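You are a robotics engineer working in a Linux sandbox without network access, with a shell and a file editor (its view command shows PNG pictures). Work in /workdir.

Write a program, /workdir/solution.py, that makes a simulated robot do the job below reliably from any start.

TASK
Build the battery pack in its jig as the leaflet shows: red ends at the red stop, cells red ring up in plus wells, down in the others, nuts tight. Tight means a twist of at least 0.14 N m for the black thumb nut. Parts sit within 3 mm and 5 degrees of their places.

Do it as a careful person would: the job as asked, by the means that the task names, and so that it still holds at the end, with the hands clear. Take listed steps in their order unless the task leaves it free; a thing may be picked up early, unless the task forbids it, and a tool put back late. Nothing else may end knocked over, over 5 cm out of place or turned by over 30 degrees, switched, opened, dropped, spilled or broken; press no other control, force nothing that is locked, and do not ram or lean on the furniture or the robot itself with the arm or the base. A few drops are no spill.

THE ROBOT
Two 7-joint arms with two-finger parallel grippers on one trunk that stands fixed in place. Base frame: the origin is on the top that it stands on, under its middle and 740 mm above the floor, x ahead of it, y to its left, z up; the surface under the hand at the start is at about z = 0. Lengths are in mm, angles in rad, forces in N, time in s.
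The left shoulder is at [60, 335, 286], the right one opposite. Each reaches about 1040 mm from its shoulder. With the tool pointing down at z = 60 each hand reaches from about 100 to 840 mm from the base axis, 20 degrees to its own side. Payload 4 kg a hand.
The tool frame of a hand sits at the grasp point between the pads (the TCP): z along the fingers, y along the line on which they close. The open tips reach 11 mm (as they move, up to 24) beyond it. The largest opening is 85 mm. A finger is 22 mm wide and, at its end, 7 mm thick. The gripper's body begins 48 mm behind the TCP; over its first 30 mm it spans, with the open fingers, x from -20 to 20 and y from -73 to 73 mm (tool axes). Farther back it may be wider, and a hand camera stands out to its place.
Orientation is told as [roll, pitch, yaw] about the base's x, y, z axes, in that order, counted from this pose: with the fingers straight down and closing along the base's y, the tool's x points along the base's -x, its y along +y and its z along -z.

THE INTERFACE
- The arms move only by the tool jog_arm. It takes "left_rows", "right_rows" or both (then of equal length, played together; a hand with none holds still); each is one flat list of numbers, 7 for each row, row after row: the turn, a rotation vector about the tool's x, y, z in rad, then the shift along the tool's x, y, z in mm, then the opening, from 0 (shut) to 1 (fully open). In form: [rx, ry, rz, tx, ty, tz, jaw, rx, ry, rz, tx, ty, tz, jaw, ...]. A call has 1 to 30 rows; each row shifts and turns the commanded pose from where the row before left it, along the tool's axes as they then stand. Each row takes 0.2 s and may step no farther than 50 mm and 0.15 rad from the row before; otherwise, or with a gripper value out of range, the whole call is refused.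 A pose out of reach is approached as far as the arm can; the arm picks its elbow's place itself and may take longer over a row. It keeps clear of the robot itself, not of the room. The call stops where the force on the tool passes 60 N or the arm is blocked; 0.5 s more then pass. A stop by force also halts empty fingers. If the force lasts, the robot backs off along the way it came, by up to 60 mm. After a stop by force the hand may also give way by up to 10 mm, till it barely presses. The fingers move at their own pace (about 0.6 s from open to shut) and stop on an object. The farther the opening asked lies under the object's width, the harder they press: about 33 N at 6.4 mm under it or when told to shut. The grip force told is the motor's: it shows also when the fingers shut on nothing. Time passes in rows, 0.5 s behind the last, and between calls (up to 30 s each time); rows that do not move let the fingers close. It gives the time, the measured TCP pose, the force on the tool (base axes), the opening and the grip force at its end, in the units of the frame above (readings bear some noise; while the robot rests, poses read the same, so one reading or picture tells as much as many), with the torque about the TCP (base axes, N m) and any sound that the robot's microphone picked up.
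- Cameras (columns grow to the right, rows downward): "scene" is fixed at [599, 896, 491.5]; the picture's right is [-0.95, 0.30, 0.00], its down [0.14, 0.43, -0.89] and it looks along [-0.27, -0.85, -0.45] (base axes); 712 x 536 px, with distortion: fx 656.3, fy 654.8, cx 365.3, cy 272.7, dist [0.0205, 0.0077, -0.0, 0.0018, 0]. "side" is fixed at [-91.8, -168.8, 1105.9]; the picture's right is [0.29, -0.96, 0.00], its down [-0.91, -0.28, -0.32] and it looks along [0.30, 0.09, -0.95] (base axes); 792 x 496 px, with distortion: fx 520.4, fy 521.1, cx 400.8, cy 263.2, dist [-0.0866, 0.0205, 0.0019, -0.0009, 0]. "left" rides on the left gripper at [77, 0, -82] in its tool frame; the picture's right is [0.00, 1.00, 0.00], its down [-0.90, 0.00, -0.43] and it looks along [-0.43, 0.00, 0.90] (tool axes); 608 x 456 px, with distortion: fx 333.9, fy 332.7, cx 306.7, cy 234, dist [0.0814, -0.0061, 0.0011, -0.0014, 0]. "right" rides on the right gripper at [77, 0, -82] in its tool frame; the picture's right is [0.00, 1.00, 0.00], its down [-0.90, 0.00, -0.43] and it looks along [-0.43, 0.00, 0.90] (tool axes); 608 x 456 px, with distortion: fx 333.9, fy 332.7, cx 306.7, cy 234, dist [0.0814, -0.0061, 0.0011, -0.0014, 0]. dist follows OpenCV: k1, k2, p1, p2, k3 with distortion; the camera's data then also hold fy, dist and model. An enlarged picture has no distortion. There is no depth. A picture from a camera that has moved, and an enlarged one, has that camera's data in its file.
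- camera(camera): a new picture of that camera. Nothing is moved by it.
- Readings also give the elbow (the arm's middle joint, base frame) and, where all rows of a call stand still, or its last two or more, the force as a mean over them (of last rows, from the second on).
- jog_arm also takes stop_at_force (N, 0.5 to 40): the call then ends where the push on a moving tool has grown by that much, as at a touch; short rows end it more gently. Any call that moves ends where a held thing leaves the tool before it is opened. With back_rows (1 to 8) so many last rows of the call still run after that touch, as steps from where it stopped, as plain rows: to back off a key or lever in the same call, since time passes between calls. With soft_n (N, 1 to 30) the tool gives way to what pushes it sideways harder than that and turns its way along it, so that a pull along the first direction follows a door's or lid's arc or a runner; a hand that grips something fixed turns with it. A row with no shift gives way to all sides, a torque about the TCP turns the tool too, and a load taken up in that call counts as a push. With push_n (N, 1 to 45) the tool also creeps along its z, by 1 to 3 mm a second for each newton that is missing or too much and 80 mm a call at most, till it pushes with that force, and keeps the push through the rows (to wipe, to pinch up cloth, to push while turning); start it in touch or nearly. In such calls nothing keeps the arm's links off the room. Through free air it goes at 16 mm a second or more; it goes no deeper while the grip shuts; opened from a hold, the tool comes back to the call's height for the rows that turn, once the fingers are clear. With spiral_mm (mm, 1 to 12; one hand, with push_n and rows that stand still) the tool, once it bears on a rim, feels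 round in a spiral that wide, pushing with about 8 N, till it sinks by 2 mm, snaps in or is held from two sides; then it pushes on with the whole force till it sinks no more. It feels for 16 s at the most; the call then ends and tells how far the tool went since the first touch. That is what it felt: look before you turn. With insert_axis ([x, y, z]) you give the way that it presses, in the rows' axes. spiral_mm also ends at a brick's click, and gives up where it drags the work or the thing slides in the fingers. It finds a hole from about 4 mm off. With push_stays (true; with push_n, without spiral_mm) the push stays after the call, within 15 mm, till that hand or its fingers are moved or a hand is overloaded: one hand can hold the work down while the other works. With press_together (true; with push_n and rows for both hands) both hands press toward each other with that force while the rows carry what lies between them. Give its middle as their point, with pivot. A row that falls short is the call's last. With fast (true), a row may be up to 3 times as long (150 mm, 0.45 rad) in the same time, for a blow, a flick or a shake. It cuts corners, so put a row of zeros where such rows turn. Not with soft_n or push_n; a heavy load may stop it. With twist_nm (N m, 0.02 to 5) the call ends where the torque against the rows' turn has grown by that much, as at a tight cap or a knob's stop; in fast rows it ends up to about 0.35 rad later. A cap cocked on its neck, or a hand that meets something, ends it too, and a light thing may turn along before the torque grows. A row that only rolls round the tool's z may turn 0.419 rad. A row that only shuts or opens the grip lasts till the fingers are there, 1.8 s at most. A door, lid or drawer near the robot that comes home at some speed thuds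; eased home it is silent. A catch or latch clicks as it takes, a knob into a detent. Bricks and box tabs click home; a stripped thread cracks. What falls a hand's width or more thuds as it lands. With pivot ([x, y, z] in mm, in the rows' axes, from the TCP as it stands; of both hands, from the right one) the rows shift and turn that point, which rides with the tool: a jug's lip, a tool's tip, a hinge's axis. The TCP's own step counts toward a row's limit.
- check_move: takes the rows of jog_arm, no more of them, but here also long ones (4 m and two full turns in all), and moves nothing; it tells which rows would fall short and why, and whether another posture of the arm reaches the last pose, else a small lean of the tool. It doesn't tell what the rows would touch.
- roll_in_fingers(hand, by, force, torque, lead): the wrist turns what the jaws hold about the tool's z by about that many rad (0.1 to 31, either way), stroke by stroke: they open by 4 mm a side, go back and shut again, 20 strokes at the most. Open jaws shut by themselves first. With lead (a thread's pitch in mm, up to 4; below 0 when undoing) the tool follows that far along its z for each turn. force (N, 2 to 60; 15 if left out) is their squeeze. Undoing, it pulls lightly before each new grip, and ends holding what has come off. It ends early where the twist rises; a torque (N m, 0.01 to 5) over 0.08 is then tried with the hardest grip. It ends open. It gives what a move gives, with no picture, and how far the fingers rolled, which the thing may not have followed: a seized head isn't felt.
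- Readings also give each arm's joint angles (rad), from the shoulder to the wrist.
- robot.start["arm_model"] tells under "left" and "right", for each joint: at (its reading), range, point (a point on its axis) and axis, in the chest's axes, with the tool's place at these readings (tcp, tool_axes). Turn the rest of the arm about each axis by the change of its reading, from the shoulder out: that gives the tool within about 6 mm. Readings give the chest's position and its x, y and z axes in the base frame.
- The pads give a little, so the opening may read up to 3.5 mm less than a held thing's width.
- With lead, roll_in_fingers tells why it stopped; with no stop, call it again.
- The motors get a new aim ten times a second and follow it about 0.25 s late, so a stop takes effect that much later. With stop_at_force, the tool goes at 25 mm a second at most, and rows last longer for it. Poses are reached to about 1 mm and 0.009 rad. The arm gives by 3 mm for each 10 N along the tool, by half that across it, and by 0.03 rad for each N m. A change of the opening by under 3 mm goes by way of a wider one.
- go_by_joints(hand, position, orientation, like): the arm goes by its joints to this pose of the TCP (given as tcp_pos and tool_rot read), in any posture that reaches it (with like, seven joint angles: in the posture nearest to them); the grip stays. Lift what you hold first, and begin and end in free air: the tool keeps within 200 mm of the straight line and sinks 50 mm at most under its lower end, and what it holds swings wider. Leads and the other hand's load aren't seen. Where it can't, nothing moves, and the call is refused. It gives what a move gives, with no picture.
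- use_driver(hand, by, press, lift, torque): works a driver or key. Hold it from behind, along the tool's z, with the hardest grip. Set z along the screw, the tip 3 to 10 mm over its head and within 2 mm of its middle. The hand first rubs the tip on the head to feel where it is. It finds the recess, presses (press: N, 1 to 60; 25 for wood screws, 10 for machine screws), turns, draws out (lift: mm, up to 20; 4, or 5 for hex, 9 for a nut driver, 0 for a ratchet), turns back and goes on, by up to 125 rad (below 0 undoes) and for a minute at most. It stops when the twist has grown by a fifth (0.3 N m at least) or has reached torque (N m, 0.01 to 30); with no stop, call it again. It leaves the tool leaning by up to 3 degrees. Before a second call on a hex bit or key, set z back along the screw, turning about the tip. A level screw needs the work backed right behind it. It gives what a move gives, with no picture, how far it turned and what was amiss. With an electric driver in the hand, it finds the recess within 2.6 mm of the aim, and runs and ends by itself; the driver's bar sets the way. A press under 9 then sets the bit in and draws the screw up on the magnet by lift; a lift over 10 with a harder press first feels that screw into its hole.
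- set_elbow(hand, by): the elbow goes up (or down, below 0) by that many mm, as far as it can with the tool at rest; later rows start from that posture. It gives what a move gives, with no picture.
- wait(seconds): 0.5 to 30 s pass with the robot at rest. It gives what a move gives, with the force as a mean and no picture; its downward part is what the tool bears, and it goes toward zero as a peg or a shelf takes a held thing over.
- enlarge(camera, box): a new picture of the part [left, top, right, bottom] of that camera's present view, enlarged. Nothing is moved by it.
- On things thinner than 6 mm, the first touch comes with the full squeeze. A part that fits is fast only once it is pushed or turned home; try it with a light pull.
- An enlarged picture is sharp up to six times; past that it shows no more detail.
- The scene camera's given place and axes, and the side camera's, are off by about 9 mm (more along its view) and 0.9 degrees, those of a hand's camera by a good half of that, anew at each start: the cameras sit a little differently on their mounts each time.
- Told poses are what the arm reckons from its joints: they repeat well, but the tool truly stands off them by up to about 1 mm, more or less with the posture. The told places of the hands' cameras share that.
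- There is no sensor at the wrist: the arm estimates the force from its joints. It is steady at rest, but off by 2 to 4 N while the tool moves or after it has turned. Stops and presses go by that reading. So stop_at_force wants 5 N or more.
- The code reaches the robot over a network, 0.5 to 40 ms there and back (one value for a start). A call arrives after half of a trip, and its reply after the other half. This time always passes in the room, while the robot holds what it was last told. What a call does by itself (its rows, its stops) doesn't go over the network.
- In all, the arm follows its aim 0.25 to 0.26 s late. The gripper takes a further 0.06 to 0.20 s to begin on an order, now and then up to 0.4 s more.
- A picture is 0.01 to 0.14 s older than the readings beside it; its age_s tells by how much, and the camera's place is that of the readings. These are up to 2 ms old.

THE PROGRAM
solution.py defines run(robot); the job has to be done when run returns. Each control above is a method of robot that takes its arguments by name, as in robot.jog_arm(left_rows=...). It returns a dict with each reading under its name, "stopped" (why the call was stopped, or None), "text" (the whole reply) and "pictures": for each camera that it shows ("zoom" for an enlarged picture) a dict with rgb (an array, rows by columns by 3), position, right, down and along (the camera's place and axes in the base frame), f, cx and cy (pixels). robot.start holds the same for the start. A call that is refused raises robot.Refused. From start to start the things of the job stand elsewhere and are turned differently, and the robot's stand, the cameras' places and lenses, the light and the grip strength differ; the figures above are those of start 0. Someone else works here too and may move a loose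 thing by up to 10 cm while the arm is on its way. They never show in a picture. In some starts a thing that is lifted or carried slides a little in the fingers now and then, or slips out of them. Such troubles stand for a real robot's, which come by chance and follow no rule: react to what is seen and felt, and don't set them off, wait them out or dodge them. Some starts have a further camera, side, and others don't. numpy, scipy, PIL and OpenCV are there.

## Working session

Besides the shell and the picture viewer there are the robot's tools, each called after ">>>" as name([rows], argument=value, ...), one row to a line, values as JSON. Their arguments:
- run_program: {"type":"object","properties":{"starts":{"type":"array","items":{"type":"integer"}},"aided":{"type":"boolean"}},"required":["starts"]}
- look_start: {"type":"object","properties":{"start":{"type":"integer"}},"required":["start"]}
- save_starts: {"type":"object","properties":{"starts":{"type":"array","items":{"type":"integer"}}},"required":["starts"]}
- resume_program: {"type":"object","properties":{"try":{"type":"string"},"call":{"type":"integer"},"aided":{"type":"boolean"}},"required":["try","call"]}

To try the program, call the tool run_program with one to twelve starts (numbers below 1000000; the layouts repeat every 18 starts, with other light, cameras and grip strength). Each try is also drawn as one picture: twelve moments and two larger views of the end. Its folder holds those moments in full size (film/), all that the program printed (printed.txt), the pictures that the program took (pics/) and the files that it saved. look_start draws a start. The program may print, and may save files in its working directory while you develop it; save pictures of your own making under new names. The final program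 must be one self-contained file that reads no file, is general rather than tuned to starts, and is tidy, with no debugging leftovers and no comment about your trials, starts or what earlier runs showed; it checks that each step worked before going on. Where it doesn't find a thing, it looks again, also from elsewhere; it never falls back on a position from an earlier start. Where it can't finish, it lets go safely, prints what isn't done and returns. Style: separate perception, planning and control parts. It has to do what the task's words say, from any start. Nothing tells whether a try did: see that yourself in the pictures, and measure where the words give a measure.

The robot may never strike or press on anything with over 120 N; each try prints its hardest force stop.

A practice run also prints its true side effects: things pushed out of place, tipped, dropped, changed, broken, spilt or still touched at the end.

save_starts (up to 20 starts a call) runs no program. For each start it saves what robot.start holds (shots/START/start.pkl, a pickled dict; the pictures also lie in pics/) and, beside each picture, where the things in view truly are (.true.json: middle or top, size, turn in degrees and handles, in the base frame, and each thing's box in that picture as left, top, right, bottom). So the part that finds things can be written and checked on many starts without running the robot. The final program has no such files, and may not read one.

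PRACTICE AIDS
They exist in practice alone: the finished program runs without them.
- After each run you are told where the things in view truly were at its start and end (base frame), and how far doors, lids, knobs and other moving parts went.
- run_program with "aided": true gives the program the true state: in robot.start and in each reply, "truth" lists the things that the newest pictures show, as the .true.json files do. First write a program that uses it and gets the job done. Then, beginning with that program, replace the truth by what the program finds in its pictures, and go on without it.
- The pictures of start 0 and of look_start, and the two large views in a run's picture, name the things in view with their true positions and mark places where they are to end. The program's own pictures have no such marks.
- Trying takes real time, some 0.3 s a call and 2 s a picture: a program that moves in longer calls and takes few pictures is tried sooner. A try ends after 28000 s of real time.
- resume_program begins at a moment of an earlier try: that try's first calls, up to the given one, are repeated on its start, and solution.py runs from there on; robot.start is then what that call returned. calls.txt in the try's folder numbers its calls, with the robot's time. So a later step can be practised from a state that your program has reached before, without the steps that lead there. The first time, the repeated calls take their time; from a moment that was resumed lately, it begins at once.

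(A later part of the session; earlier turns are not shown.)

```bash
cd /workdir && cat src/68_handler.py src/70_job.py
```

```text
# =============================================================================
# Skills: handling parts
# =============================================================================

class Handler:
    """Picks parts up, passes them on and puts them in."""

    def __init__(self, crew, scout):
        self.crew, self.scout, self.world, self.plan = crew, scout, crew.world, crew.plan

    def pick(self, pick):
        thing, arm = pick.thing, pick.reach.arm
        arm.set_opening(FULL_OPENING)
        self.crew.travel(arm, pick.reach.postures)
        first = self.scout.check_target(arm, thing)
        tool, reach = self.renewed(pick)
        if not reach and self.plan.scenery().distance(
                carry(above(tool, NEAR, pick.slanted), hand_probes(round(arm.opening))[0])).min() < 4:
            raise Setback(f"the {thing.kind.name} has to be taken in another way")
        arm.move(above(tool, NEAR, pick.slanted))
        self.scout.check_again(arm, thing, first)
        _, reach = self.renewed(pick)
        if not reach:
            raise Setback(f"the {thing.kind.name} has to be taken in another way")
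        arm.set_opening(reach.opening)
        arm.move(above(reach.tool, 24, pick.slanted))
        arm.jog(reach.tool, 4, stop_at_force=10)
        miss = inv(reach.tool) @ arm.pose
        if norm(miss[:3, 3]) > 4:
            raise Setback(f"the fingers met something on the way to the {thing.kind.name}")
        self.grip(arm, thing, Grip(pick.twin @ pick.grip.pose @ shift(miss[:3, 3] * [1, 0, 1]), pick.grip.width))
        arm.move(above(arm.pose, 25, pick.slanted), 6, stop_at_force=25)
        arm.move(reach.near)
        arm.move(reach.hover)
        self.scout.check_grip(arm)

    def renewed(self, pick):
        """The tool's pose for a pick with its thing where it now is, and the reach to it if there is room."""
        thing, old = pick.thing, pick.reach
        twins = [turn(Z, angle) for angle in np.arange(180) * PI / 90] if thing.kind.round else thing.kind.twins
        pick.twin = min(twins, key=lambda twin: norm(between(old.tool, thing.pose @ twin @ pick.grip.pose)[3:]))
        tool = thing.pose @ pick.twin @ pick.grip.pose
        change = between(old.tool, tool)
        if norm(change[:3]) > 20 or norm(change[3:]) > 0.4:
            raise Setback(f"the {thing.kind.name} lies otherwise than it seemed")
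        return tool, self.plan.grasp(old.arm, pick, moved(old.hover, change))

    def grip(self, arm, thing, grip):
        """Shuts the fingers on a thing."""
        opening = arm.opening
        arm.set_opening(0)
        if not arm.fits(grip):
            arm.set_opening(opening)
            raise Setback(f"the fingers did not shut on the {thing.kind.name}")
        arm.held, arm.grip, thing.state = thing, grip, "held"

    def let_go(self, arm, opening):
        thing, arm.held = arm.held, None
        thing.pose, thing.state = arm.part_pose, "loose"
        arm.set_opening(opening)
        return thing

    def hand_over(self, handover):
        giver, reach = handover.give.arm, handover.take
        taker, thing = reach.arm, giver.held
        self.crew.travel(giver, handover.give.postures[0])
        taker.set_opening(FULL_OPENING)
        self.crew.travel(taker, reach.postures, True)
        before = giver.grip.pose
        self.scout.check_grip(giver)
        slide = between(before, giver.grip.pose)
        if norm(slide[:3]) > 5 or norm(slide[3:]) > 0.15:
            raise Setback(f"the {thing.kind.name} has slid in the fingers")
        tool = self.scout.sight_handover(giver, taker) @ handover.grip.pose
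        try:
            taker.move(tool @ shift(-38 * Z))
            taker.set_opening(reach.opening)
            taker.move(tool, 4, stop_at_force=10)
            self.grip(taker, thing, handover.grip)
        except Setback:
            taker.jog(reach.hover, 10)
            raise
        giver.held = None
        try:
            giver.set_opening(handover.give.opening)
        finally:
            giver.jog(giver.pose @ shift(-70 * Z), 15)
        giver.set_opening(FULL_OPENING)

    def set_down(self, reach):
        arm = reach.arm
        self.crew.travel(arm, reach.postures)
        self.scout.check_around(arm, reach.tool[:3, 3])
        if self.plan.clearance(arm, reach.postures, reach.opening, self.plan.scenery(), arm.load(), -8.0).min() < 0:
            raise Setback("the spot on the table is taken")
        arm.move(reach.near)
        arm.move(shift(0, 0, 12) @ reach.tool)
        arm.jog(shift(0, 0, -4) @ reach.tool, 1.5, stop_at_force=7)
        thing = self.let_go(arm, reach.opening)
        flat = self.world.laid_flat(thing, thing.pose)
        thing.pose = thing.kind.unspun(thing.pose if flat is None else flat)
        self.back_off(reach)
        self.scout.check_around(arm, thing.middle)

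    def set_down_here(self, arm):
        """Lowers a part straight down till it bears, and lets go of it."""
        arm.jog(shift(0, 0, -arm.pose[2, 3]) @ arm.pose, 4, stop_at_force=7)
        self.let_go(arm, arm.opening + 10)
        self.crew.rise(arm)

    def back_off(self, reach):
        arm = reach.arm
        arm.jog(above(arm.pose, 24), 8)
        for way in (reach.near, reach.hover):
            if way[2, 3] > arm.pose[2, 3]:
                arm.jog(pose(arm.pose[:3, :3], way[:3, 3]))
        arm.set_opening(FULL_OPENING)

    def post_observer(self, reach, slot):
        """Brings the other hand's camera to where it sees the slot from the side; None if there is no such place."""
        arm = reach.arm
        observer, low = self.plan.other(arm), shift(0, 0, slot.entry + 6) @ reach.tool
        skin = slot.kind.skin[::max(1, len(slot.kind.skin) // 40)]
        targets = carry(low @ inv(arm.grip.pose), skin)
        hands = [solid for tool in (low, reach.tool) for solid in placed(tool, hand_solids(arm.opening + 8))]
        extra = arm.solids() + hands + arm.chain.solids(reach.postures[0], arm.opening)[-3:]
        unsure = unit(targets.mean(0) - carry(low, CAMERA[:3, 3])) if slot.kind is NUT else reach.tool[:3, 0]
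        found = self.plan.viewpoint([observer], targets, (300, 360, 430), 1.0, across=[unsure], extra=extra, need=0.3)
        if found:
            observer.set_opening(FULL_OPENING)
            self.crew.travel(observer, found[1], True)
        return found and observer

    def seated_tool(self, arm, slot):
        """The tool's pose at which the held part sits in its slot."""
        seat, part = self.world.seat(slot), arm.part_pose
        if slot.kind.round:
            return pose(swing(part[:3, 2], seat[:3, 2]) @ part[:3, :3], seat[:3, 3]) @ arm.grip.pose
        return min((seat @ twin for twin in slot.kind.twins), key=lambda s: norm(between(part, s)[3:])) @ arm.grip.pose

    def align(self, reach, observer, slot):
        """Brings a held part square over its slot, just short of touching."""
        arm = reach.arm
        for look in range(4):
            self.scout.sight_slot(arm, observer, slot)
            tool = self.seated_tool(arm, slot)
            if norm(between(reach.tool, tool)[:3]) > 12 or norm(between(reach.tool, tool)[3:]) > 0.2:
                raise Setback(f"the {slot.kind.name} has slid in the fingers")
            misses = carry(tool, arm.load()) - carry(arm.pose, arm.load())
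            if look and np.abs(misses[:, :2]).max() < 0.45:
                return
            arm.move(shift(0, 0, slot.entry + 4) @ tool, 12, stop_at_force=10)
            if look and np.abs(misses[:, :2]).max() < 1.0:
                return

    def lower(self, arm, slot, again):
        """Sinks an aligned part till it bears; tells whether that is in its seat.
        Only the jig is firm enough to feel round on: the pack would tip."""
        seated = self.seated_tool(arm, slot)[2, 3] + THREAD_LENGTH * (slot.kind is NUT)
        slack = 1.25 if slot.kind is NUT else 3.8 if slot.kind.size > 100 else 2.8
        arm.jog(shift(0, 0, seated - 7 - arm.pose[2, 3]) @ arm.pose, 1.5, stop_at_force=8)
        if again and slot.base is JIG and arm.pose[2, 3] > seated + slack:
            arm.feel_down(3)
            if arm.pose[2, 3] > seated + slack:
                arm.jog(shift(0, 0, seated - 7 - arm.pose[2, 3]) @ arm.pose, 1.5, stop_at_force=8)
        return arm.pose[2, 3] < seated + slack

    def withdraw(self, arm, slot):
        """Lifts a part off its slot again. A nut is first turned back: on the thread, it would lift the pack."""
        clear = shift(0, 0, slot.entry + 8) @ self.seated_tool(arm, slot)
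        if slot.kind is NUT:
            arm.move(arm.part_pose @ turn(Z, 1.0) @ arm.grip.pose)
            arm.move(shift(0, 0, clear[2, 3] - arm.pose[2, 3]) @ arm.pose, 8)
        arm.move(clear, 8)

    def insert(self, reach, slot):
        """Puts the held part into its slot, and sees that it sits there."""
        arm, thing = reach.arm, reach.arm.held
        self.crew.travel(arm, reach.postures)
        observer = self.post_observer(reach, slot)
        before = arm.grip.pose
        self.scout.check_grip(arm)
        if norm(between(before, arm.grip.pose)[:3]) > 8 or norm(between(before, arm.grip.pose)[3:]) > 0.13:
            raise Setback(f"the {slot.kind.name} has slid in the fingers")
        arm.move(reach.near)
        try:
            for attempt, nudge in enumerate((0, 0, 1.2, -1.2)):
                self.align(reach, observer, slot)
                if nudge:
                    arm.move(shift(nudge * unit(arm.pose[:3, 0] * [1, 1, 0])) @ arm.pose)
                if self.lower(arm, slot, attempt > 0):
                    break
                self.withdraw(arm, slot)
            else:
                raise Setback(f"the {slot.kind.name} did not go into its place")
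        except Slipped:
            pass
        on_thread = slot.kind is NUT and arm.fits(arm.grip)
        self.let_go(arm, arm.opening if on_thread else reach.opening)
        slot.thing, slot.screwed, thing.pose = thing, 0.0, self.world.seat(slot)
        if on_thread:
            self.start_nut(arm, slot)
            on_thread = arm.feels(arm.grip, reach.opening)
        self.back_off(reach)
        if not on_thread:
            self.check_seat([arm] + [observer] * bool(observer), slot)

    def start_nut(self, arm, slot):
        """Runs a nut down to just over the cover, which would tilt if one nut pressed on it alone."""
        slot.thing.state = "seated"
        for _ in range(2):
            rolled, resists = arm.roll(THREAD_ANGLE / 2 - 2.5, 0.06)
            slot.screwed += rolled
            if resists:
                break
        slot.thing.pose = shift(0, 0, THREAD_LENGTH * (1 - slot.screwed / THREAD_ANGLE)) @ slot.thing.pose

    def check_seat(self, arms, slot):
        """Notes a part as seated if it is seen so; else it counts as lost, after a second look from elsewhere."""
        thing = slot.thing
        for second_look in (False, True):
            if second_look:
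                sights = [unit(thing.middle - carry(arms[0].pose, CAMERA[:3, 3]))]
                found = self.plan.viewpoint(arms[:1], thing.skin[thing.skin[:, 2] > thing.skin[:, 2].max() - 3],
                                            (190, 240, 300), 0.5, sights, without=[thing])
                if found:
                    self.crew.travel(*found)
            offset = self.scout.sight_seat(arms, slot)
            if offset is not None and slot.holds(offset):
                thing.state = "seated"
                return
        slot.thing = None
        if offset is None:
            self.world.things.remove(thing)
            self.world.lost_at = thing.middle
        else:
            thing.state, thing.pose = "loose", self.world.seat(slot) @ offset
        raise Setback(f"the {slot.kind.name} does not sit in its place")

    def close_in_on_nut(self, slot):
        """Brings a hand's open fingers round a nut on its post, and feels that it is there; returns the reach."""
        nut = slot.thing
        grip = min((g for g in NUT.grips if lean_of(g.pose) < 0.01), key=lambda g: g.cost)
        reaches = [reach for arm in self.crew.arms if (reach := self.plan.put(arm, grip, slot, [nut]))]
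        if not reaches:
            raise Setback("no hand reaches the nut")
        reach = min(reaches, key=lambda r: np.abs(r.postures[-1] - r.arm.joints).sum())
        arm = reach.arm
        arm.set_opening(FULL_OPENING)
        self.crew.travel(arm, reach.postures)
        arm.move(reach.near)
        tool = pose(reach.tool[:3, :3], self.scout.sight_nut(arm, nut) + grip.pose[:3, 3])
        arm.set_opening(grip.width + 10)
        arm.move(shift(0, 0, 14) @ tool)
        arm.jog(tool, 3, stop_at_force=10)
        if arm.pose[2, 3] > tool[2, 3] + 3:
            self.back_off(reach)
            self.check_seat([arm], slot)
            raise Setback("the fingers met something on the way to the nut")
        if not arm.feels(grip, reach.opening):
            self.world.things.remove(nut)
            self.world.lost_at, slot.thing = nut.middle, None
            raise Setback("the nut is not on its post")
        return reach

    def tighten(self, slot):
        """Turns a started nut till it is tight; tells how far it turned. One that jams is undone again."""
        nut, reach = slot.thing, self.close_in_on_nut(slot)
        arm, turned, tight = reach.arm, 0.0, False
        for torque in NUT_TORQUES:
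            rolled, tight = arm.roll(30.0, torque)
            turned += rolled
            if tight:
                break
        slot.screwed += turned
        jammed = tight and slot.screwed < THREAD_ANGLE / 4
        if jammed:
            arm.roll(-slot.screwed - PI, 0.3)
        nut.pose = self.world.seat(slot)
        arm.set_opening(reach.opening + 2)
        self.back_off(reach)
        if jammed or not tight:
            nut.state, slot.thing = "loose", None
            raise Setback("the nut has not taken the thread")
        return turned
# =============================================================================
# The job
# =============================================================================

class Job:
    PATIENCE = 14                    # setbacks in one step

    def __init__(self, robot):
        self.troubles = (Setback, robot.Refused, ValueError, IndexError, cv2.error)
        self.crew = Crew(robot)
        self.world, self.plan = self.crew.world, self.crew.plan
        self.scout = Scout(self.crew)
        self.handler = Handler(self.crew, self.scout)
        self.slots, self.purpose = leaflet_steps(), "slot"
        self.tight, self.rounds = [], 0

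    def undone(self):
        return ([slot.name for slot in self.slots if not (slot.thing and slot.thing.state == "seated")]
                + [f"tightening {slot.name}" for slot in self.slots if slot.kind is NUT and slot not in self.tight])

    def run(self):
        self.scout.survey()
        if self.world.missing([JIG]):
            print("The jig was not found.")
            return
        fewest, setbacks, moves = len(self.undone()), 0, 0
        while self.undone() and setbacks < self.PATIENCE and moves < 4 * self.PATIENCE:
            self.plan.whim = 0.5 * max(0, setbacks - 1) + 0.2 * max(0, moves - 14)
            moves += 1
            try:
                self.advance()
            except self.troubles as setback:
                print(f"{self.undone()[0]}: {setback}")
                setbacks += 1
                self.recover(setbacks)
            if len(self.undone()) < fewest:
                fewest, setbacks, moves, self.plan.tried = len(self.undone()), 0, 0, []

    def advance(self):
        """Makes the next move toward the first step that is not done."""
        slot = next((slot for slot in self.slots if not (slot.thing and slot.thing.state == "seated")), None)
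        holder = next((arm for arm in self.crew.arms if arm.held), None)
        if holder:
            self.deliver(holder, slot)
        elif slot:
            self.fetch(slot)
        else:
            self.tighten_next()

    def fetch(self, slot):
        if self.world.missing() and (self.world.lost_at is not None or slot.kind is CASE):
            self.scout.find(PARTS)
        elif not self.world.loose(slot.kind):
            self.scout.find([slot.kind])
        things, in_the_way = self.world.loose(slot.kind), self.plan.in_the_way(slot)
        if not things:
            self.world.phantoms.clear()
            raise Setback(f"no {slot.kind.name} is to be seen")
        if in_the_way and in_the_way[0].kind is not slot.kind or len(in_the_way) > 1:
            things, pick = in_the_way[:1], self.plan.pick_to_set_down(in_the_way[0])
            self.purpose = "aside"
        else:
            things = in_the_way or things
            pick, self.purpose = self.plan.supply(things, slot), "slot"
        for neighbour in [] if pick else self.plan.neighbours(things):
            pick, self.purpose = self.plan.pick_to_set_down(neighbour), "aside"
            if pick:
                break
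        if not pick:
            self.scout.look_at(things[0])
            raise Setback(f"no hand can take the {things[0].kind.name}")
        self.plan.tried.append(pick.reach)
        self.handler.pick(pick)

    def deliver(self, arm, slot):
        kind = arm.held.kind
        if self.purpose == "slot" and slot and slot.kind is kind:
            if reach := self.plan.put(arm, arm.grip, slot):
                self.plan.tried.append(reach)
                return self.handler.insert(reach, slot)
            if kind not in (LINK, NUT) and (handover := self.plan.handover(arm, arm.grip, slot)):
                self.plan.tried += [handover.give, handover.take]
                return self.handler.hand_over(handover)
        if reach := self.plan.set_down(arm, kind, arm.grip):
            self.plan.tried.append(reach)
            return self.handler.set_down(reach)
        raise Setback(f"there is nowhere to put the {kind.name}")

    def tighten_next(self):
        """The cover rocks, so a nut that has turned far may have changed the other one's hold."""
        nuts = [slot for slot in self.slots if slot.kind is NUT]
        slot = min((slot for slot in reversed(nuts) if slot not in self.tight), key=lambda s: round(s.screwed))
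        turned = self.handler.tighten(slot)
        self.rounds += 1
        self.tight = self.tight * (turned < 0.3 * self.rounds) + [slot]

    def note_losses(self):
        for arm in self.crew.arms:
            if arm.held and not arm.fits(arm.grip):
                self.world.things.remove(arm.held)
                self.world.lost_at, arm.held = arm.pose[:3, 3] * [1, 1, 0], None

    def recover(self, setbacks):
        """Takes stock after a setback, and gets the hands clear."""
        self.tight = [slot for slot in self.tight if slot.thing]
        if setbacks % 4 == 0:
            self.purpose = "aside"
        for _ in range(2):
            self.note_losses()
            with contextlib.suppress(*self.troubles):
                for arm in self.crew.arms:
                    self.crew.rise(arm)
                if setbacks % 3 == 0:
                    self.crew.go_home()
                return
        self.note_losses()

    def finish(self):
        """Puts down what is still held, and takes the hands clear."""
        self.plan.whim = 0.0
        for tries_left in (2, 1, 0):
            try:
                for arm in self.crew.arms:
                    if arm.held and tries_left and (reach := self.plan.set_down(arm, arm.held.kind, arm.grip)):
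                        self.handler.set_down(reach)
                    elif arm.held:
                        self.handler.set_down_here(arm)
                self.crew.go_home()
                return
            except self.troubles:
                self.recover(1)


def run(robot):
    job = Job(robot)
    try:
        job.run()
    finally:
        job.finish()
        undone = job.undone()
        print("Not done: " + "; ".join(undone) if undone else "The pack is built and both nuts are tight.")
```

```bash
cd /workdir && cat src/30_vision.py
```

```text
# =============================================================================
# Perception: pictures, colours, and fitting shapes to them
# =============================================================================

TABLE_RGB = np.array([50.0, 77.0, 76.0])

# Per colour, in a picture balanced on the table top: log(R/G), log(B/G) and
# log brightness as (mean, spread), and the correlation of the first two.
PALETTE = [
    (TABLE, (-0.38, 0.07), (-0.01, 0.04), (4.35, 0.30), 0.0),
    (GREY, (-0.02, 0.06), (0.04, 0.035), (4.45, 0.25), 0.0),
    (DARK, (0.0, 0.10), (0.02, 0.07), (3.55, 0.38), 0.0),
    (WHITE, (0.03, 0.05), (-0.05, 0.035), (4.95, 0.35), 0.0),
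    (RED, (0.95, 0.22), (-0.10, 0.09), (4.75, 0.40), -0.5),
    (ORANGE, (0.55, 0.10), (-0.65, 0.20), (4.80, 0.45), -0.5),
    (COPPER, (0.85, 0.14), (-0.65, 0.22), (4.30, 0.45), -0.3),
    (BLUE, (-0.45, 0.17), (0.48, 0.10), (4.60, 0.45), -0.4),
    (MINT, (-0.42, 0.10), (-0.15, 0.04), (4.65, 0.35), 0.2),
    (GREEN, (-0.70, 0.15), (-0.37, 0.08), (4.30, 0.30), 0.8),
]


# How far a pixel of one colour (inner key) may pass for a surface of another, given shade and gloss.
PASSES_FOR = {GREY: {DARK: 0.4, WHITE: 0.5}, DARK: {GREY: 0.3}, WHITE: {GREY: 0.4}, RED: {COPPER: 0.6, ORANGE: 0.2},
              ORANGE: {COPPER: 0.9, RED: 0.2}, COPPER: {ORANGE: 0.9, RED: 0.8}, MINT: {GREEN: 0.3}, GREEN: {MINT: 0.3},
              OTHER: dict.fromkeys(range(GREY, OTHER + 1), 0.5) | {TABLE: 0.3}}
LIKENESS = np.array([[PASSES_FOR.get(surface, {}).get(pixel, float(pixel == surface))
                      for surface in range(OTHER + 1)] for pixel in range(OTHER + 1)], np.float32)


def colour_odds(rgb):
    """Probability of each colour (last axis) for balanced RGB values."""
    logs = np.log(np.maximum(rgb, 0) + np.float32(6))
    features = logs[..., 0] - logs[..., 1], logs[..., 2] - logs[..., 1], logs.max(-1)
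    odds = np.full(rgb.shape[:-1] + (OTHER + 1,), 0.3, np.float32)
    for colour, *bells, link in PALETTE:
        a, b, v = [(f - np.float32(mean)) / np.float32(spread) for f, (mean, spread) in zip(features, bells)]
        if colour == DARK:
            v = np.maximum(v, 0)
        squares = (a * a + b * b - 2 * link * a * b) / (1 - link * link) + v * v
        volume = math.prod(spread for _, spread in bells) * math.sqrt(1 - link * link)
        odds[..., colour] = (1 + squares / 10) ** -6.5 / volume
    return odds / odds.sum(-1, keepdims=True)


def table_tone(rgb):
    """The table top's colour in a picture, or None where too little of it shows."""
    small = cv2.resize(rgb.astype(np.float32), None, fx=0.25, fy=0.25, interpolation=cv2.INTER_AREA) + 1
    red, blue = small[..., 0] / small[..., 1], small[..., 2] / small[..., 1]
    teal = (red > 0.5) & (red < 0.8) & (blue > 0.85) & (blue < 1.25) & (small[..., 1] > 30)
    return np.median(small[teal], axis=0) - 1 if teal.mean() > 0.1 else None


class View:
    """An undistorted, colour-balanced picture with its camera's pose."""

    def __init__(self, picture, tone, mount=None, station=None, wobble=(0.3, 0.001)):
        self.focal = np.array([picture["f"], picture.get("fy", picture["f"])], float)
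        self.centre = np.array([picture["cx"], picture["cy"]], float)
        rgb = np.asarray(picture["rgb"], np.float32)
        if picture.get("dist") is not None:
            matrix = np.vstack([np.c_[np.diag(self.focal), self.centre], Z])
            rgb = cv2.undistort(rgb, matrix, np.asarray(picture["dist"], float))
        self.rgb = rgb * (TABLE_RGB / tone).astype(np.float32)
        self.size = np.array(rgb.shape[1::-1])
        axes = Rotation.from_matrix(np.c_[picture["right"], picture["down"], picture["along"]]).as_matrix()
        self.told = pose(axes, picture["position"])
        self.pose = self.told if mount is None else self.told @ mount
        self.station, self.wobble = station, wobble
        self.robot = []
        self.blockers = Shape([])
        self._blurred, self._odds = {}, None

    @property
    def eye(self):
        return self.pose[:3, 3]

    @property
    def odds(self):
        if self._odds is None:
            self._odds = colour_odds(self.blurred(1.0))
        return self._odds

    def blurred(self, sigma):
        if sigma not in self._blurred:
            self._blurred[sigma] = cv2.GaussianBlur(self.rgb, (0, 0), sigma)
        return self._blurred[sigma]

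    def project(self, points):
        local = carry(inv(self.pose), points)
        return local[..., :2] / np.maximum(local[..., 2:], 1.0) * self.focal + self.centre

    def rays(self, pixels):
        flat = (np.asarray(pixels, float) - self.centre) / self.focal
        return unit(np.concatenate([flat, np.ones_like(flat[..., :1])], -1)) @ self.pose[:3, :3].T

    def at_height(self, pixels, z):
        rays = self.rays(pixels)
        return self.eye + rays * ((z - self.eye[2]) / np.minimum(rays[..., 2:], -0.02))

    def scale(self, point):
        """Pixels for each mm at a point."""
        return self.focal[0] / max((point - self.eye) @ self.pose[:3, 2], 20.0)

    def holds(self, pixels, rim=1.0):
        return ((pixels >= rim) & (pixels <= self.size - 1 - rim)).all(-1)

    def cast(self, shape, where, pixels):
        return shape.cast(carry(inv(where), self.eye), self.rays(pixels) @ where[:3, :3])

    def silhouette(self, bodies):
        """The pixels covered by convex bodies, each given by its corners."""
        mask = np.zeros(self.size[::-1], np.uint8)
        back = inv(self.pose)
        for corners in bodies:
            local = carry(back, corners)
            front, behind = local[local[:, 2] > 15], local[local[:, 2] <= 15]
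            if len(front):
                share = (front[:, None, 2:] - 15) / (front[:, None, 2:] - behind[:, 2:])
                local = np.vstack([front, (front[:, None] + share * (behind - front[:, None])).reshape(-1, 3)])
                pixels = local[:, :2] / local[:, 2:] * self.focal + self.centre
                cv2.fillConvexPoly(mask, cv2.convexHull(np.round(pixels).astype(np.int32)), 1)
        return mask > 0


@dataclass
class Guess:
    """A shape's pose to be fitted, with its spread along and about the axes of frame."""
    shape: Shape
    pose: np.ndarray
    spread: tuple
    frame: np.ndarray = field(default_factory=lambda: np.eye(4))
    support: float = 0.0
    count: int = 0
    doubt: np.ndarray = None


def visible_edges(view, guess, others):
    """Edge points of a guess that show as a change of colour: points, normals, colours on both sides."""
    shape, where = guess.shape, guess.pose
    scale = view.scale(where[:3, 3])
    points, tangents = shape.edges(carry(inv(where), view.eye), max(0.8, 6 / scale))
    world = carry(where, points)
    pixels = view.project(world)
    keep = view.holds(pixels, 4)
    points, tangents, world, pixels = points[keep], tangents[keep], world[keep], pixels[keep]
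    normals = unit(view.project(world + tangents @ where[:3, :3].T * 0.1) - pixels)[:, ::-1] * [1, -1]
    ranges = np.linalg.norm(world - view.eye, axis=1)
    palette = np.r_[shape.colours, -1]
    sides = [view.cast(shape, where, pixels + normals * step) for step in (-0.3, 0.3, -2.0, 2.0)]
    colours = [palette[index] for _, index in sides]
    nearest = np.minimum(sides[0][0], sides[1][0])
    slant = np.linalg.norm(np.cross(view.rays(pixels) @ where[:3, :3], tangents), axis=1).clip(0.3)
    keep = (np.abs(nearest - ranges) * slant < 0.3 + 3 / scale + 3 / math.sqrt(scale)) & (colours[0] != colours[1])
    keep &= (colours[0] == colours[2]) & (colours[1] == colours[3])
    keep &= view.blockers.cast(view.eye, view.rays(pixels), 0.8)[0] > ranges - 1
    for other in others:
        keep &= view.cast(other.shape, other.pose, pixels)[0] > ranges - 1
    return points[keep], normals[keep], colours[0][keep], colours[1][keep]


def find_edges(view, pixels, normals, before, after, span):
    """Searches along each normal for the edge between two colours (-1: any but the other one)."""
    step = max(0.5, span / 14)
    pad = math.ceil(2.0 / step) if step < 1.5 else 2
    count = math.ceil(span / step) + pad + 1
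    offsets = np.arange(-count, count + 1) * step
    line = pixels[:, None] + offsets[:, None] * normals[:, None]
    image = view.blurred(0.7 if step < 1.5 else 1.5)
    profile = 0
    for aside in (-1.5, 0, 1.5):
        spots = (line + aside * (normals[:, None, ::-1] * [1, -1])).astype(np.float32)
        profile = profile + cv2.remap(image, spots, None, cv2.INTER_CUBIC, borderMode=cv2.BORDER_REPLICATE) / 3
    slope = np.linalg.norm(profile[:, 2:] - profile[:, :-2], axis=2) / min(2 * step, 2.0)
    slope = np.pad(slope, ((0, 0), (1, 1)))
    odds = colour_odds(profile)
    odds[..., ORANGE] = odds[..., COPPER] = odds[..., ORANGE] + odds[..., COPPER]
    odds[..., DARK] += 0.3 * odds[..., GREY]
    odds[..., GREY] += 0.3 * (odds[..., DARK] + odds[..., WHITE])
    odds[..., OTHER] = 0.5
    rows = np.arange(len(pixels))

    def fits(colour, opposite):
        own = odds[rows, :, np.where(colour < 0, opposite, colour)]
        return np.clip(np.where(colour[:, None] < 0, 1 - own, own), 0, 1) + 0.08

    inner = slice(pad, -pad)
    peak = (slope >= np.roll(slope, 1, 1)) & (slope >= np.roll(slope, -1, 1)) & (slope > 1.3)
    agree = fits(before, after)[:, :-2 * pad] * fits(after, before)[:, 2 * pad:]
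    score = (peak * np.sqrt(slope))[:, inner] * agree * np.exp(-0.7 * (offsets[inner] / span) ** 2)
    best = score.argmax(1) + pad
    left, top, right = (slope[rows, best + k] for k in (-1, 0, 1))
    found = offsets[best] + step * 0.5 * (left - right) / np.minimum(left - 2 * top + right, -1e-6)
    trust = np.minimum(1, top / 4) * np.minimum(1, 4 * agree[rows, best - pad]) * (score.max(1) > 0)
    return pixels + found[:, None] * normals, trust


def fit(guesses, views, span):
    """Moves the guesses, and within their wobble the cameras, until the shapes' edges lie on the
    pictures' edges. Span is how far off, in mm, the edges may lie to begin with."""
    stations = list(dict.fromkeys(view.station for view in views))
    anchors = [next(v for v in views if v.station == s) for s in stations]
    movers = guesses + anchors
    priors = [m.pose.copy() for m in movers]
    weights = [np.kron(np.eye(2), g.frame[:3, :3].T) / np.array(g.spread)[:, None] for g in guesses]
    weights += [np.diag(1 / np.repeat(view.wobble, 3)) for view in anchors]
    size = 6 * len(movers)
    spans = [span / 2.2 ** k for k in range(6) if span / 2.2 ** k > 0.35] + [0.3, 0.3]
    for span in spans:
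        matches = []
        for (g, guess), view in itertools.product(enumerate(guesses), views):
            points, normals, before, after = visible_edges(view, guess, [o for o in guesses if o is not guess])
            if len(points) >= 6:
                scale = view.scale(guess.pose[:3, 3])
                reach = max(2.0, span * scale)
                edges, trust = find_edges(view, view.project(carry(guess.pose, points)), normals, before, after, reach)
                noise = math.hypot(0.3, 0.06 * scale, 0.1 * reach) * math.sqrt(max(1, len(points) / 40))
                matches.append((g, view, points, normals, edges, trust, reach, noise))
        for softness in (1.0, 0.5, 0.3, 0.25):
            normal, pull = np.zeros((size, size)), np.zeros(size)
            tally = np.zeros((len(guesses), 2))
            for m, (mover, prior, weight) in enumerate(zip(movers, priors, weights)):
                block = slice(6 * m, 6 * m + 6)
                normal[block, block] = weight.T @ weight
                pull[block] = normal[block, block] @ between(mover.pose, prior)
            for g, view, points, normals, edges, trust, reach, noise in matches:
                world = carry(guesses[g].pose, points)
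                local = carry(inv(view.pose), world)
                miss = ((edges - view.project(world)) * normals).sum(1)
                slant = normals * view.focal / local[:, 2:]
                slant = np.c_[slant, -(slant * local[:, :2]).sum(1) / local[:, 2]] @ view.pose[:3, :3].T
                rows = np.c_[slant, np.cross(world - guesses[g].pose[:3, 3], slant),
                             -slant, -np.cross(world - view.eye, slant)]
                share = trust / (1 + (miss / (softness * reach)) ** 2) ** 2 / noise ** 2
                index = np.r_[6 * g + np.arange(6), 6 * (len(guesses) + stations.index(view.station)) + np.arange(6)]
                normal[np.ix_(index, index)] += rows.T @ (rows * share[:, None])
                pull[index] += rows.T @ (share * miss)
                tally[g] += ((np.abs(miss) < 0.6 * reach) & (trust > 0.15)).sum(), len(miss)
            steps = np.linalg.solve(normal, pull).reshape(-1, 6)
            for guess, step in zip(guesses, steps):
                guess.pose = moved(guess.pose, step)
            for view in views:
                view.pose = moved(view.pose, steps[len(guesses) + stations.index(view.station)])
    doubt = np.linalg.inv(normal)
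    for g, guess in enumerate(guesses):
        guess.count = int(tally[g, 0])
        guess.support = tally[g, 0] / max(tally[g, 1], 16)
        guess.doubt = np.sqrt(np.diag(doubt)[6 * g:6 * g + 6])
    return doubt


def camera_mount(told, pairs):
    """How a hand's camera sits off its told place, from pairs of a whole view and close views of the open fingers."""
    wholes, closes = [whole for whole, _ in pairs], [view for _, views in pairs for view in views]

    def fitted(camera, views, span):
        for view in views:
            view.pose, view.station, view.wobble = camera, None, (7, 0.01)
        fingers = Guess(OPEN_FINGERS, np.eye(4), (1e-3,) * 3 + (1e-6,) * 3)
        fit([fingers], views, span)
        return fingers.support, views[0].pose

    def bettered(best, camera):
        return max(best, fitted(fitted(camera, closes, 2.0)[1], closes, 1.0), key=lambda found: found[0])

    best, aside = (0.0, told), (0, 5, -5, 10, -10)
    starts = sorted(itertools.product(aside, aside, range(-28, 29, 4)), key=lambda s: norm(np.divide(s, (3, 3, 8))))
    for start in starts[:160]:
        support, camera = fitted(told @ shift(*start), wholes, 8.0)
        if support > best[0] - 0.05:
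            best = bettered(best, camera)
        if best[0] > 0.78:
            break
    for step, way in itertools.product((2, -2, 4, -4), (Z, unit(told[:3, 3]))):
        best = bettered(best, shift(step * way) @ best[1])
    return inv(told) @ best[1]
```

```bash
cd /workdir && cat src/45_detection.py
```

```text
# =============================================================================
# Perception: finding things in pictures
# =============================================================================

class Evidence:
    """For each pixel of a view: by how much each colour would explain it better than what is known."""

    def __init__(self, view, world, without=()):
        self.view = view
        self.likeness = view.odds @ LIKENESS
        self.robot = view.silhouette(solid.corners(4.0) for solid in view.robot)
        self.taken = np.zeros_like(self.robot)
        self.expected = np.zeros(view.odds.shape, bool)
        self.expected[..., TABLE] = True
        self.expected[..., GREY:WHITE + 1] = ~view.silhouette([world.table_corners])[..., None]
        for thing in world.standing(without):
            self.explain(thing)

    def explain(self, thing):
        kind, solids = thing.kind, placed(thing.pose, thing.kind.shape.bulk)
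        if kind in PLATES:
            self.expected[self.view.silhouette([solids.pop(0).corners(2.0)]), GREY] = True
        covered = self.view.silhouette(solid.corners(12.0 if kind in TALL else 1.5) for solid in solids)
        colours = kind.shape.colours[kind.shape.colours < OTHER]
        self.expected[covered] |= kind in TALL or (LIKENESS[:, colours] > 0.25).any(1)
        holes = [s for s in placed(thing.pose, kind.solids) if s.mark and s.colour in (OTHER, DARK)]
        self.expected[self.view.silhouette(hole.corners(2.0) for hole in holes), DARK] = True
        self.taken |= covered
        self.__dict__.pop("gains", None)

    def gains(self):
        gains = self.likeness - (self.view.odds * self.expected).sum(-1, keepdims=True) - np.float32(0.15)
        gains[self.taken] = np.maximum(gains[self.taken], -0.25)
        gains[self.robot] = 0
        return np.pad(gains, ((1, 1), (1, 1), (0, 0)))

    def blobs(self, kind, world):
        """Unexplained patches of a kind's key colour: their areas, and points on them."""
        mask = (self.gains[1:-1, 1:-1, kind.key] > 0.45).astype(np.uint8)
        count, labels, stats, middles = cv2.connectedComponentsWithStats(
            cv2.morphologyEx(mask, cv2.MORPH_OPEN, np.ones((3, 3))))
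        height = min(kind.key_middle[2], 40)
        for index, spot in enumerate(self.view.at_height(middles, height)):
            area = stats[index, cv2.CC_STAT_AREA] / self.view.scale(spot) ** 2
            if index and area > 0.035 * kind.key_area and depth_in(world.table, spot) > -25:
                yield area, np.argwhere(labels == index)[:, ::-1]

    def merit(self, spot, radius):
        """How openly and how steeply the view shows the table round a spot."""
        pixels = self.view.project(spot + radius * np.array([0 * X, X, Y, -X, -Y]))
        columns, rows = np.round(pixels[self.view.holds(pixels)]).astype(int).T
        return (~self.robot[rows, columns]).sum() / 5 * unit(self.view.eye - spot)[2]

    def sample(self, kind, poses):
        """Where a kind's surface patches fall at each pose, and how much of the picture each covers."""
        view, surface = self.view, kind.surface
        frames = (inv(view.pose) @ poses).astype(np.float32)
        points = frames[:, :3, :3] @ surface.points.T.astype(np.float32) + frames[:, :3, 3:]
        normals = frames[:, :3, :3] @ surface.normals.T.astype(np.float32)
        depths = np.maximum(points[:, 2], 30)
        shares = np.maximum(-(points * normals).sum(1), 0) * surface.areas.astype(np.float32) / depths ** 3
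        columns, rows = (np.clip(points[:, k] / depths * view.focal[k] + view.centre[k] + 1.5, 0, view.size[k] + 1)
                         .astype(np.int32) for k in (0, 1))
        return rows, columns, shares

    def score(self, kind, poses, near):
        """The area, at the distance of near, that a kind explains at each pose."""
        rows, columns, shares = self.sample(kind, poses)
        depth = self.view.focal[0] / self.view.scale(near)
        return (self.gains[rows, columns, kind.surface.colours] * shares).sum(1) * depth ** 2

    def match(self, kind, where):
        """Which shares of a kind at a pose lie open to view, and show their own colour there."""
        rows, columns, shares = (found[0] for found in self.sample(kind, where[None]))
        shares = shares / max(shares.sum(), 1e-12)
        agree = self.gains[rows, columns, kind.surface.colours] > 0.15
        return shares @ (agree | np.pad(~self.taken & ~self.robot, 1)[rows, columns]), shares @ agree


def trial_poses(kind, up, view, pixels, levels, random):
    """Poses with that side up in which a kind's key colour falls on a patch of pixels."""
    keys = kind.surface.points[kind.surface.colours == kind.key]
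    count = 24 if kind.round and abs(up[2]) else 144 if kind.size < 100 else 288
    blend = (np.arange(count) % 4 / 3)[:, None]
    batches = []
    for level in levels:
        rest = shift(0, 0, level) @ kind.resting(up)
        poses = np.tile(rest, (count, 1, 1))
        poses[:, :3] = spins(2, np.arange(count) * 2 * PI / count) @ rest[:3]
        anchors, targets = (points[random.integers(len(points), size=count)] for points in (keys, pixels))
        anchors = kind.key_middle + blend * (anchors - kind.key_middle)
        targets = pixels.mean(0) + blend * (targets - pixels.mean(0))
        anchors = np.einsum("nij,nj->ni", poses[:, :3, :3], anchors) + poses[:, :3, 3]
        poses[:, :2, 3] += (view.at_height(targets, anchors[:, 2:]) - anchors)[:, :2]
        batches.append(poses)
    return np.vstack(batches)


def climb(kind, start, score, random, rounds, reach):
    """Improves a pose by trying many small changes of it; returns its score and the pose."""
    upright = kind not in PARTS
    arms = carry(start, kind.skin) - carry(start, kind.middle)
    for stride in reach * 0.72 ** np.arange(rounds):
        axes = start[:3, :3]
        levers = np.sqrt((np.cross(arms[:, None], axes.T) ** 2).sum(2).mean(0))
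        steps = random.normal(size=(40, 6)) * stride * (random.random((40, 6)) < 0.6)
        steps[:, 3:] = np.clip(steps[:, 3:] / np.maximum(levers, 25), -0.3, 0.3) @ axes.T
        steps *= (1, 1, 0, 0, 0, 1) if upright else (1, 1, 0.6, 0.6, 0.6, 1)
        steps[0] = 0
        middle = carry(start, kind.middle)

        def changed(by):
            poses = np.tile(start, (len(by), 1, 1))
            poses[:, :3, 3] -= middle
            poses[:, :3] = Rotation.from_rotvec(by[:, 3:]).as_matrix() @ poses[:, :3]
            poses[:, :3, 3] += middle + by[:, :3]
            return poses

        order = np.argsort(-score(changed(steps)))
        finalists = changed(np.array([steps[order[:count]].mean(0) for count in (1, 3, 8)]))
        scores = score(finalists)
        start = finalists[scores.argmax()]
    return scores.max(), start


def search(kind, batches, levels, evidence, random):
    """For each batch of trial poses that shows promise, the pose near them that explains the views best."""
    near = (batches[0] @ np.r_[kind.middle, 1])[:, :3].mean(0)
    ups = np.array([twin[:3, :3] @ up for up in kind.ups for twin in kind.twins])
    hull = kind.skin[::3].T

    def score(poses):
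        lean = 1 - (poses[:, 2, :3] @ ups.T).max(1)
        afloat = np.abs((poses[:, 2, :3] @ hull).min(1) + poses[:, 2, 3] - np.c_[levels]).min(0)
        found = sum(e.score(kind, poses, near) for e in evidence) / len(evidence)
        return found / kind.face - (0.5 if kind.size > 100 else 1.5) * lean - 0.02 * np.maximum(afloat - 2, 0)

    reach, found = 4 + kind.size / 25, []
    scores = [score(trials) for trials in batches]
    for trials, values in zip(batches, scores):
        if values.max() < max(map(np.max, scores)) - 0.35 and trials is not batches[0]:
            continue
        starts = []
        for index in np.argsort(-values)[:60]:
            if len(starts) < 4 and not any(kind.alike(trials[index], old, 25 + kind.size / 8, 0.5) for old in starts):
                starts.append(trials[index])
        climbed = sorted((climb(kind, start, score, random, 5, reach) for start in starts), key=lambda c: -c[0])
        rivals = [c for c in climbed[1:] if c[0] > climbed[0][0] - 0.2
                  and not kind.alike(c[1], climbed[0][1], 10 + kind.size / 20, 0.6) and kind is not NUT]
        found += [climb(kind, start, score, random, 8, reach / 2) for value, start in climbed[:1] + rivals[:1]
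                  if value > -0.1]
    return [(value, where) for value, where in found
            if value > max(f[0] for f in found) - (0.5 if kind is NUT else 0.25)]


def bore_contrast(nut, view):
    """By how much a nut's bore is darker than all of the face round it, as a log ratio."""
    def ring(radius):
        return np.array([radius * ray_of(k * PI / 5) for k in range(10)])

    middles = np.vstack([np.zeros(3), ring(0.8), ring(1.6)]) + 11 * Z
    points = middles[:, None] + np.vstack([np.zeros(3), ring(5.8)])
    pixels = view.project(carry(nut.pose, points)).astype(np.float32)
    logs = np.log(cv2.remap(view.blurred(0.7), pixels, None, cv2.INTER_CUBIC).clip(0).mean(2) + 3)
    return max(0.0, (logs[:, 1:].min(1) - logs[:, 0] - 0.5 * np.ptp(logs[:, 1:], axis=1)).max())


def refit(thing, views, world, span):
    """Fits a thing's edges to views, lying flat if what is under it allows that; returns the fit's support."""
    kind, others = thing.kind, world.solids([thing])
    for view in views:
        view.blockers = Shape(view.robot + others)

    def fitted(start, spread):
        guess, cameras = Guess(kind.shape, start, spread), [view.pose for view in views]
        fit([guess], views, span)
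        for view, camera in zip(views, cameras):
            view.pose = camera
        return guess

    flat = (6, 6, 0.3, 0.002, 0.002, 0.1)
    best = fitted(thing.pose, (6, 6, 5, 0.12, 0.12, 0.1) if kind in PARTS else flat)
    if kind in PARTS:
        least = 0.3 if carry(best.pose, kind.skin)[:, 2].min() < -5 else best.support - 0.1
        bearing = world.grounded(thing, best.pose, views[-1].eye)
        rests = [(rest, flat) for start in (bearing, thing.pose) if (rest := world.laid_flat(thing, start)) is not None]
        rests = rests[:1] + [(bearing, (6, 6, 0.4, 0.06, 0.06, 0.1))]
        best = next((guess for guess in itertools.starmap(fitted, rests) if guess.support > least), best)
    thing.pose = kind.unspun(best.pose)
    return best.support


def shows(thing, evidence, least=0.55):
    """Whether enough of a thing lies open to view, and mostly in its own colours."""
    open_share, agreeing = np.sum([e.match(thing.kind, thing.pose) for e in evidence], axis=0)
    return open_share > 0.45 and agreeing > least * open_share


def appraise(thing, score, evidence, world):
    """Fits a thing to the evidence, and tells how much speaks for it there."""
    views = [e.view for e in evidence]
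    worth = min(score, 0.8) + 1.5 * refit(thing, views, world, 4.0) - 0.15 * (thing.pose[2, 2] < 0.7)
    worth -= 0.08 * max(0, -2 - thing.skin[:, 2].min())
    if thing.kind is NUT:
        bore = min(1.0, 3 * max(bore_contrast(thing, view) for view in views))
        worth += bore - 0.65 if thing.pose[2, 2] > 0.7 else -0.35
    return worth


def candidates(kind, view, pixels, evidence, world, random):
    """Things of a kind that may lie on a patch of pixels, each with its worth."""
    levels = world.levels(view, pixels.mean(0)) + [18] * (kind is BOARD) if kind in PARTS else [0]
    batches = [trial_poses(kind, up, view, pixels, levels, random) for up in kind.ups]
    for score, where in search(kind, batches, levels, evidence, random):
        thing = Thing(kind, where)
        if score > 0.1 and shows(thing, evidence) and (kind not in PARTS or not world.buried(thing)):
            yield appraise(thing, score, evidence, world), thing


def detect(world, views, kinds, eager=False):
    """Adds to the world the missing things of these kinds that the views show."""
    random = np.random.default_rng(len(world.things))
    evidence = [Evidence(view, world) for view in views] if world.missing(kinds) else []
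    for kind in world.missing(kinds):
        least = (1.35 if kind in PARTS else 0.7) - 0.25 * eager
        known = None
        while known != len(world.things) and world.missing([kind]):
            known, found = len(world.things), []
            tried = [spot for phantom, spot in world.phantoms if phantom is kind]
            blobs = sorted(((abs(math.log(area / (0.3 * kind.key_area))), pixels, e) for e in evidence
                            for area, pixels in e.blobs(kind, world)), key=lambda blob: blob[0])
            budget = len(tried) + (36 if kind is NUT else 12)
            for _, pixels, seen_in in blobs:
                spot = seen_in.view.at_height(pixels.mean(0), min(kind.key_middle[2], 40))
                if len(tried) < budget and all(norm((spot - old)[:2]) > 8 + kind.size / 12 for old in tried):
                    tried.append(spot)
                    best = sorted(evidence, key=lambda e: -e.merit(spot, kind.size / 2))[:3]
                    best = [e for e in best if e is seen_in or e.merit(spot, kind.size / 2) > 0.25] or [seen_in]
                    found += [(*c, best) for c in candidates(kind, seen_in.view, pixels, best, world, random)]
            for worth, thing, best in sorted(found, key=lambda f: -f[0]):
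                if (worth > least and world.missing([kind]) and shows(thing, best, 0.3)
                        and (kind not in PARTS or not world.buried(thing))):
                    world.things.append(thing)
                    for e in evidence:
                        e.explain(thing)


def presence(thing, view, world, without=()):
    """Which share of a thing lies open to a view, and how much of that shows in its colours, give or take 3 mm."""
    surface = thing.kind.surface
    points = carry(thing.pose, surface.points)
    rays = unit(points - view.eye)
    shares = np.maximum(-(rays * (surface.normals @ thing.pose[:3, :3].T)).sum(1), 0) * surface.areas
    shares /= shares.sum()
    hidden = Shape(view.robot + world.solids([thing, *without])).cast(view.eye, rays, 2.0)[0]
    shares *= (hidden > np.linalg.norm(points - view.eye, axis=1) - 4) & (rays @ view.pose[:3, 2] > 0.3)
    shares *= view.holds(view.project(points), 8)
    best = 0.0
    for dx, dy in itertools.product((0, -3, 3), repeat=2):
        columns, rows = np.round(np.clip(view.project(points + (dx, dy, 0)), 0, view.size - 1)).astype(int).T
        best = max(best, shares @ ((view.odds[rows, columns] * LIKENESS.T[surface.colours]).sum(1) > 0.25))
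    return shares.sum(), best / max(shares.sum(), 1e-9)


def review(world, view, focus=None):
    """Forgets the loose parts that a view shows to be gone, and fits those near the focus anew."""
    for thing in world.loose():
        open_share, agreeing = presence(thing, view, world)
        steep = unit(view.eye - thing.middle)[2] > 0.6
        if open_share > 0.4 and agreeing < 0.45 and steep:
            world.things.remove(thing)
            world.lost_at = thing.middle
        elif open_share > 0.6 and focus is not None and np.linalg.norm(thing.skin - focus, axis=1).min() < 110:
            before = thing.pose
            if refit(thing, [view], world, 5.0) < 0.55:
                thing.pose = before


def link_scorer(view, near):
    """A function that tells how well a link at a pose lies on a close view's pixels, plate and handle apart."""
    zoom = 4 / view.scale(near)
    corner = view.project(near) * zoom - 140
    window = cv2.warpAffine(view.blurred(0.7), np.c_[np.eye(2) * zoom, -corner], (280, 280))
    red, green, blue = np.moveaxis(window, 2, 0)
    warm = np.clip(10 * (red - blue) / (red + blue + 10) - 1.2, -1, 1) * (green > 0)
    coppery = np.clip(20 * (0.32 - (green - blue) / np.maximum(red - blue, 1)), -1, 1)
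    coppery *= warm.clip(0) * np.clip((red - 45) / 40, 0, 1)
    gains, corners = (warm + 1.5 * coppery, warm - 0.5 * coppery), np.array([s.corners() for s in LINK.solids])

    def score(where):
        labels = np.zeros(warm.shape, np.uint8)
        outlines = np.round((view.project(carry(where, corners)) * zoom - corner) * 16).astype(np.int32)
        for solid in (0, 1) if carry(inv(where), view.eye)[2] > corners[0, :, 2].max() else (1, 0):
            cv2.fillConvexPoly(labels, cv2.convexHull(outlines[solid]), solid + 1, shift=4)
        return sum(gain[labels == solid + 1].sum() for solid, gain in enumerate(gains)) / 4 ** 2 / LINK.face

    return score


def settle_link(link, view, world):
    """A link's pose with the right one of its four long sides down; their edges alone look much alike."""
    match, random = link_scorer(view, link.middle), np.random.default_rng(0)
    level = np.median(world.heights_under(link, link.skin + 6 * Z))
    flat = shift(view.at_height(view.project(link.middle), level + 6.5)) @ turn(Z, heading(link.pose))

    def score(poses):
        lean = 1 - np.abs(poses[:, 2, 1:3]).max(1)
        afloat = np.abs((poses[:, 2, :3] @ LINK.skin.T).min(1) + poses[:, 2, 3] - level)
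        return [match(where) for where in poses] - 1.5 * lean - 0.03 * afloat

    found = [climb(LINK, flat @ turn(X, k * PI / 2) @ shift(-LINK.middle), score, random, 9, 4.0) for k in range(4)]
    return max(found + [(match(link.pose) + 0.06, link.pose)], key=lambda entry: entry[0])[1]


def confirm(thing, view, world):
    """Looks hard at a thing that is to be picked: corrects its pose, or forgets it. Tells whether it is there."""
    kind, evidence = thing.kind, [Evidence(view, world, [thing])]
    world.things.remove(thing)
    keys = carry(thing.pose, kind.surface.points[kind.surface.colours == kind.key])
    rivals = list(candidates(kind, view, view.project(keys), evidence, world, np.random.default_rng(0)))
    score = evidence[0].score(kind, thing.pose[None], thing.middle)[0] / kind.face
    worth, best = max(rivals + [(appraise(thing, score, evidence, world) + 0.1, thing)], key=lambda rival: rival[0])
    if worth < 1.3:
        world.phantoms.append((kind, thing.middle))
        return False
    thing.pose = settle_link(best, view, world) if kind is LINK else best.pose
    world.things.append(thing)
    return True


def held_guess(kind, where, tool):
    return Guess(kind.shape, where, (4, 0.6, 4, 0.015, 0.08, 0.015), tool)


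def slid_poses(kind, where, tool, view, world):
    """Poses that a held part may have slid to: the likeliest by its colours, then a coarse grid."""
    def slid(angles, xs, zs):
        return [tool @ shift(x, 0, z) @ turn(Y, angle) @ inv(tool) @ where
                for angle, x, z in itertools.product(angles, xs, zs)]

    most = 0.9 if kind.size < 100 else 0.54
    slides = np.array(slid(np.linspace(-most, most, 13), np.arange(-15, 16, 3), np.arange(-6, 19, 3)))
    found = []
    for index in np.argsort(-Evidence(view, world).score(kind, slides, carry(where, kind.middle)))[:100]:
        if len(found) < 3 and not any(kind.alike(slides[index], other, 4, 0.15) for other in found):
            found.append(slides[index])
    return found + slid((0, most / 4, -most / 4), (0, -8, 8), (8, 16, 0))


def locate_held(part, tool, view, world):
    """The fit of a held part in a view of the holding hand's own camera."""
    view.wobble, view.blockers = (0.05, 0.0002), Shape(view.robot)

    def fitted(start):
        guess = held_guess(part.kind, start, tool)
        fit([guess], [view], 4.0)
        agreeing = presence(Thing(part.kind, guess.pose), view, world)[1]
        return guess.support + agreeing, guess

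    worth, first = fitted(part.pose)
    found = [(worth + 0.08, first)]
    for start in slid_poses(part.kind, part.pose, tool, view, world) if worth < 1.62 else []:
        worth, rival = fitted(start)
        if rival.support > first.support + 0.05:
            found.append((worth, rival))
            if worth > 1.75:
                break
    return max(found, key=lambda entry: entry[0])[1]


def locate_on_base(guesses, slot, views, world):
    """Fits a part together with the base of its slot, from one guess after the other
    till one fits well; returns the best fits of the part and of the base."""
    things, shape = world.base(slot)
    level = shift(*things[0].pose[:2, 3], JIG_FLOOR * (slot.base is CASE)) @ turn(Z, heading(things[0].pose))
    cameras, found = [view.pose for view in views], []
    for part in guesses:
        for view, camera in zip(views, cameras):
            view.pose, view.blockers = camera, Shape(view.robot + world.solids(things + [slot.thing]))
        base = Guess(shape, level, (1.5, 1.5, 0.8, 0.002, 0.002, 0.01))
        fit([part, base], views, 3.5)
        if min(part.support, base.support) < 0.8:
            fit([part, base], views, 3.5)
        found.append((part.support + base.support + 0.06 * (not found), part, base))
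        if part.support > 0.72:
            break
    return max(found, key=lambda entry: entry[0])[1:]
```

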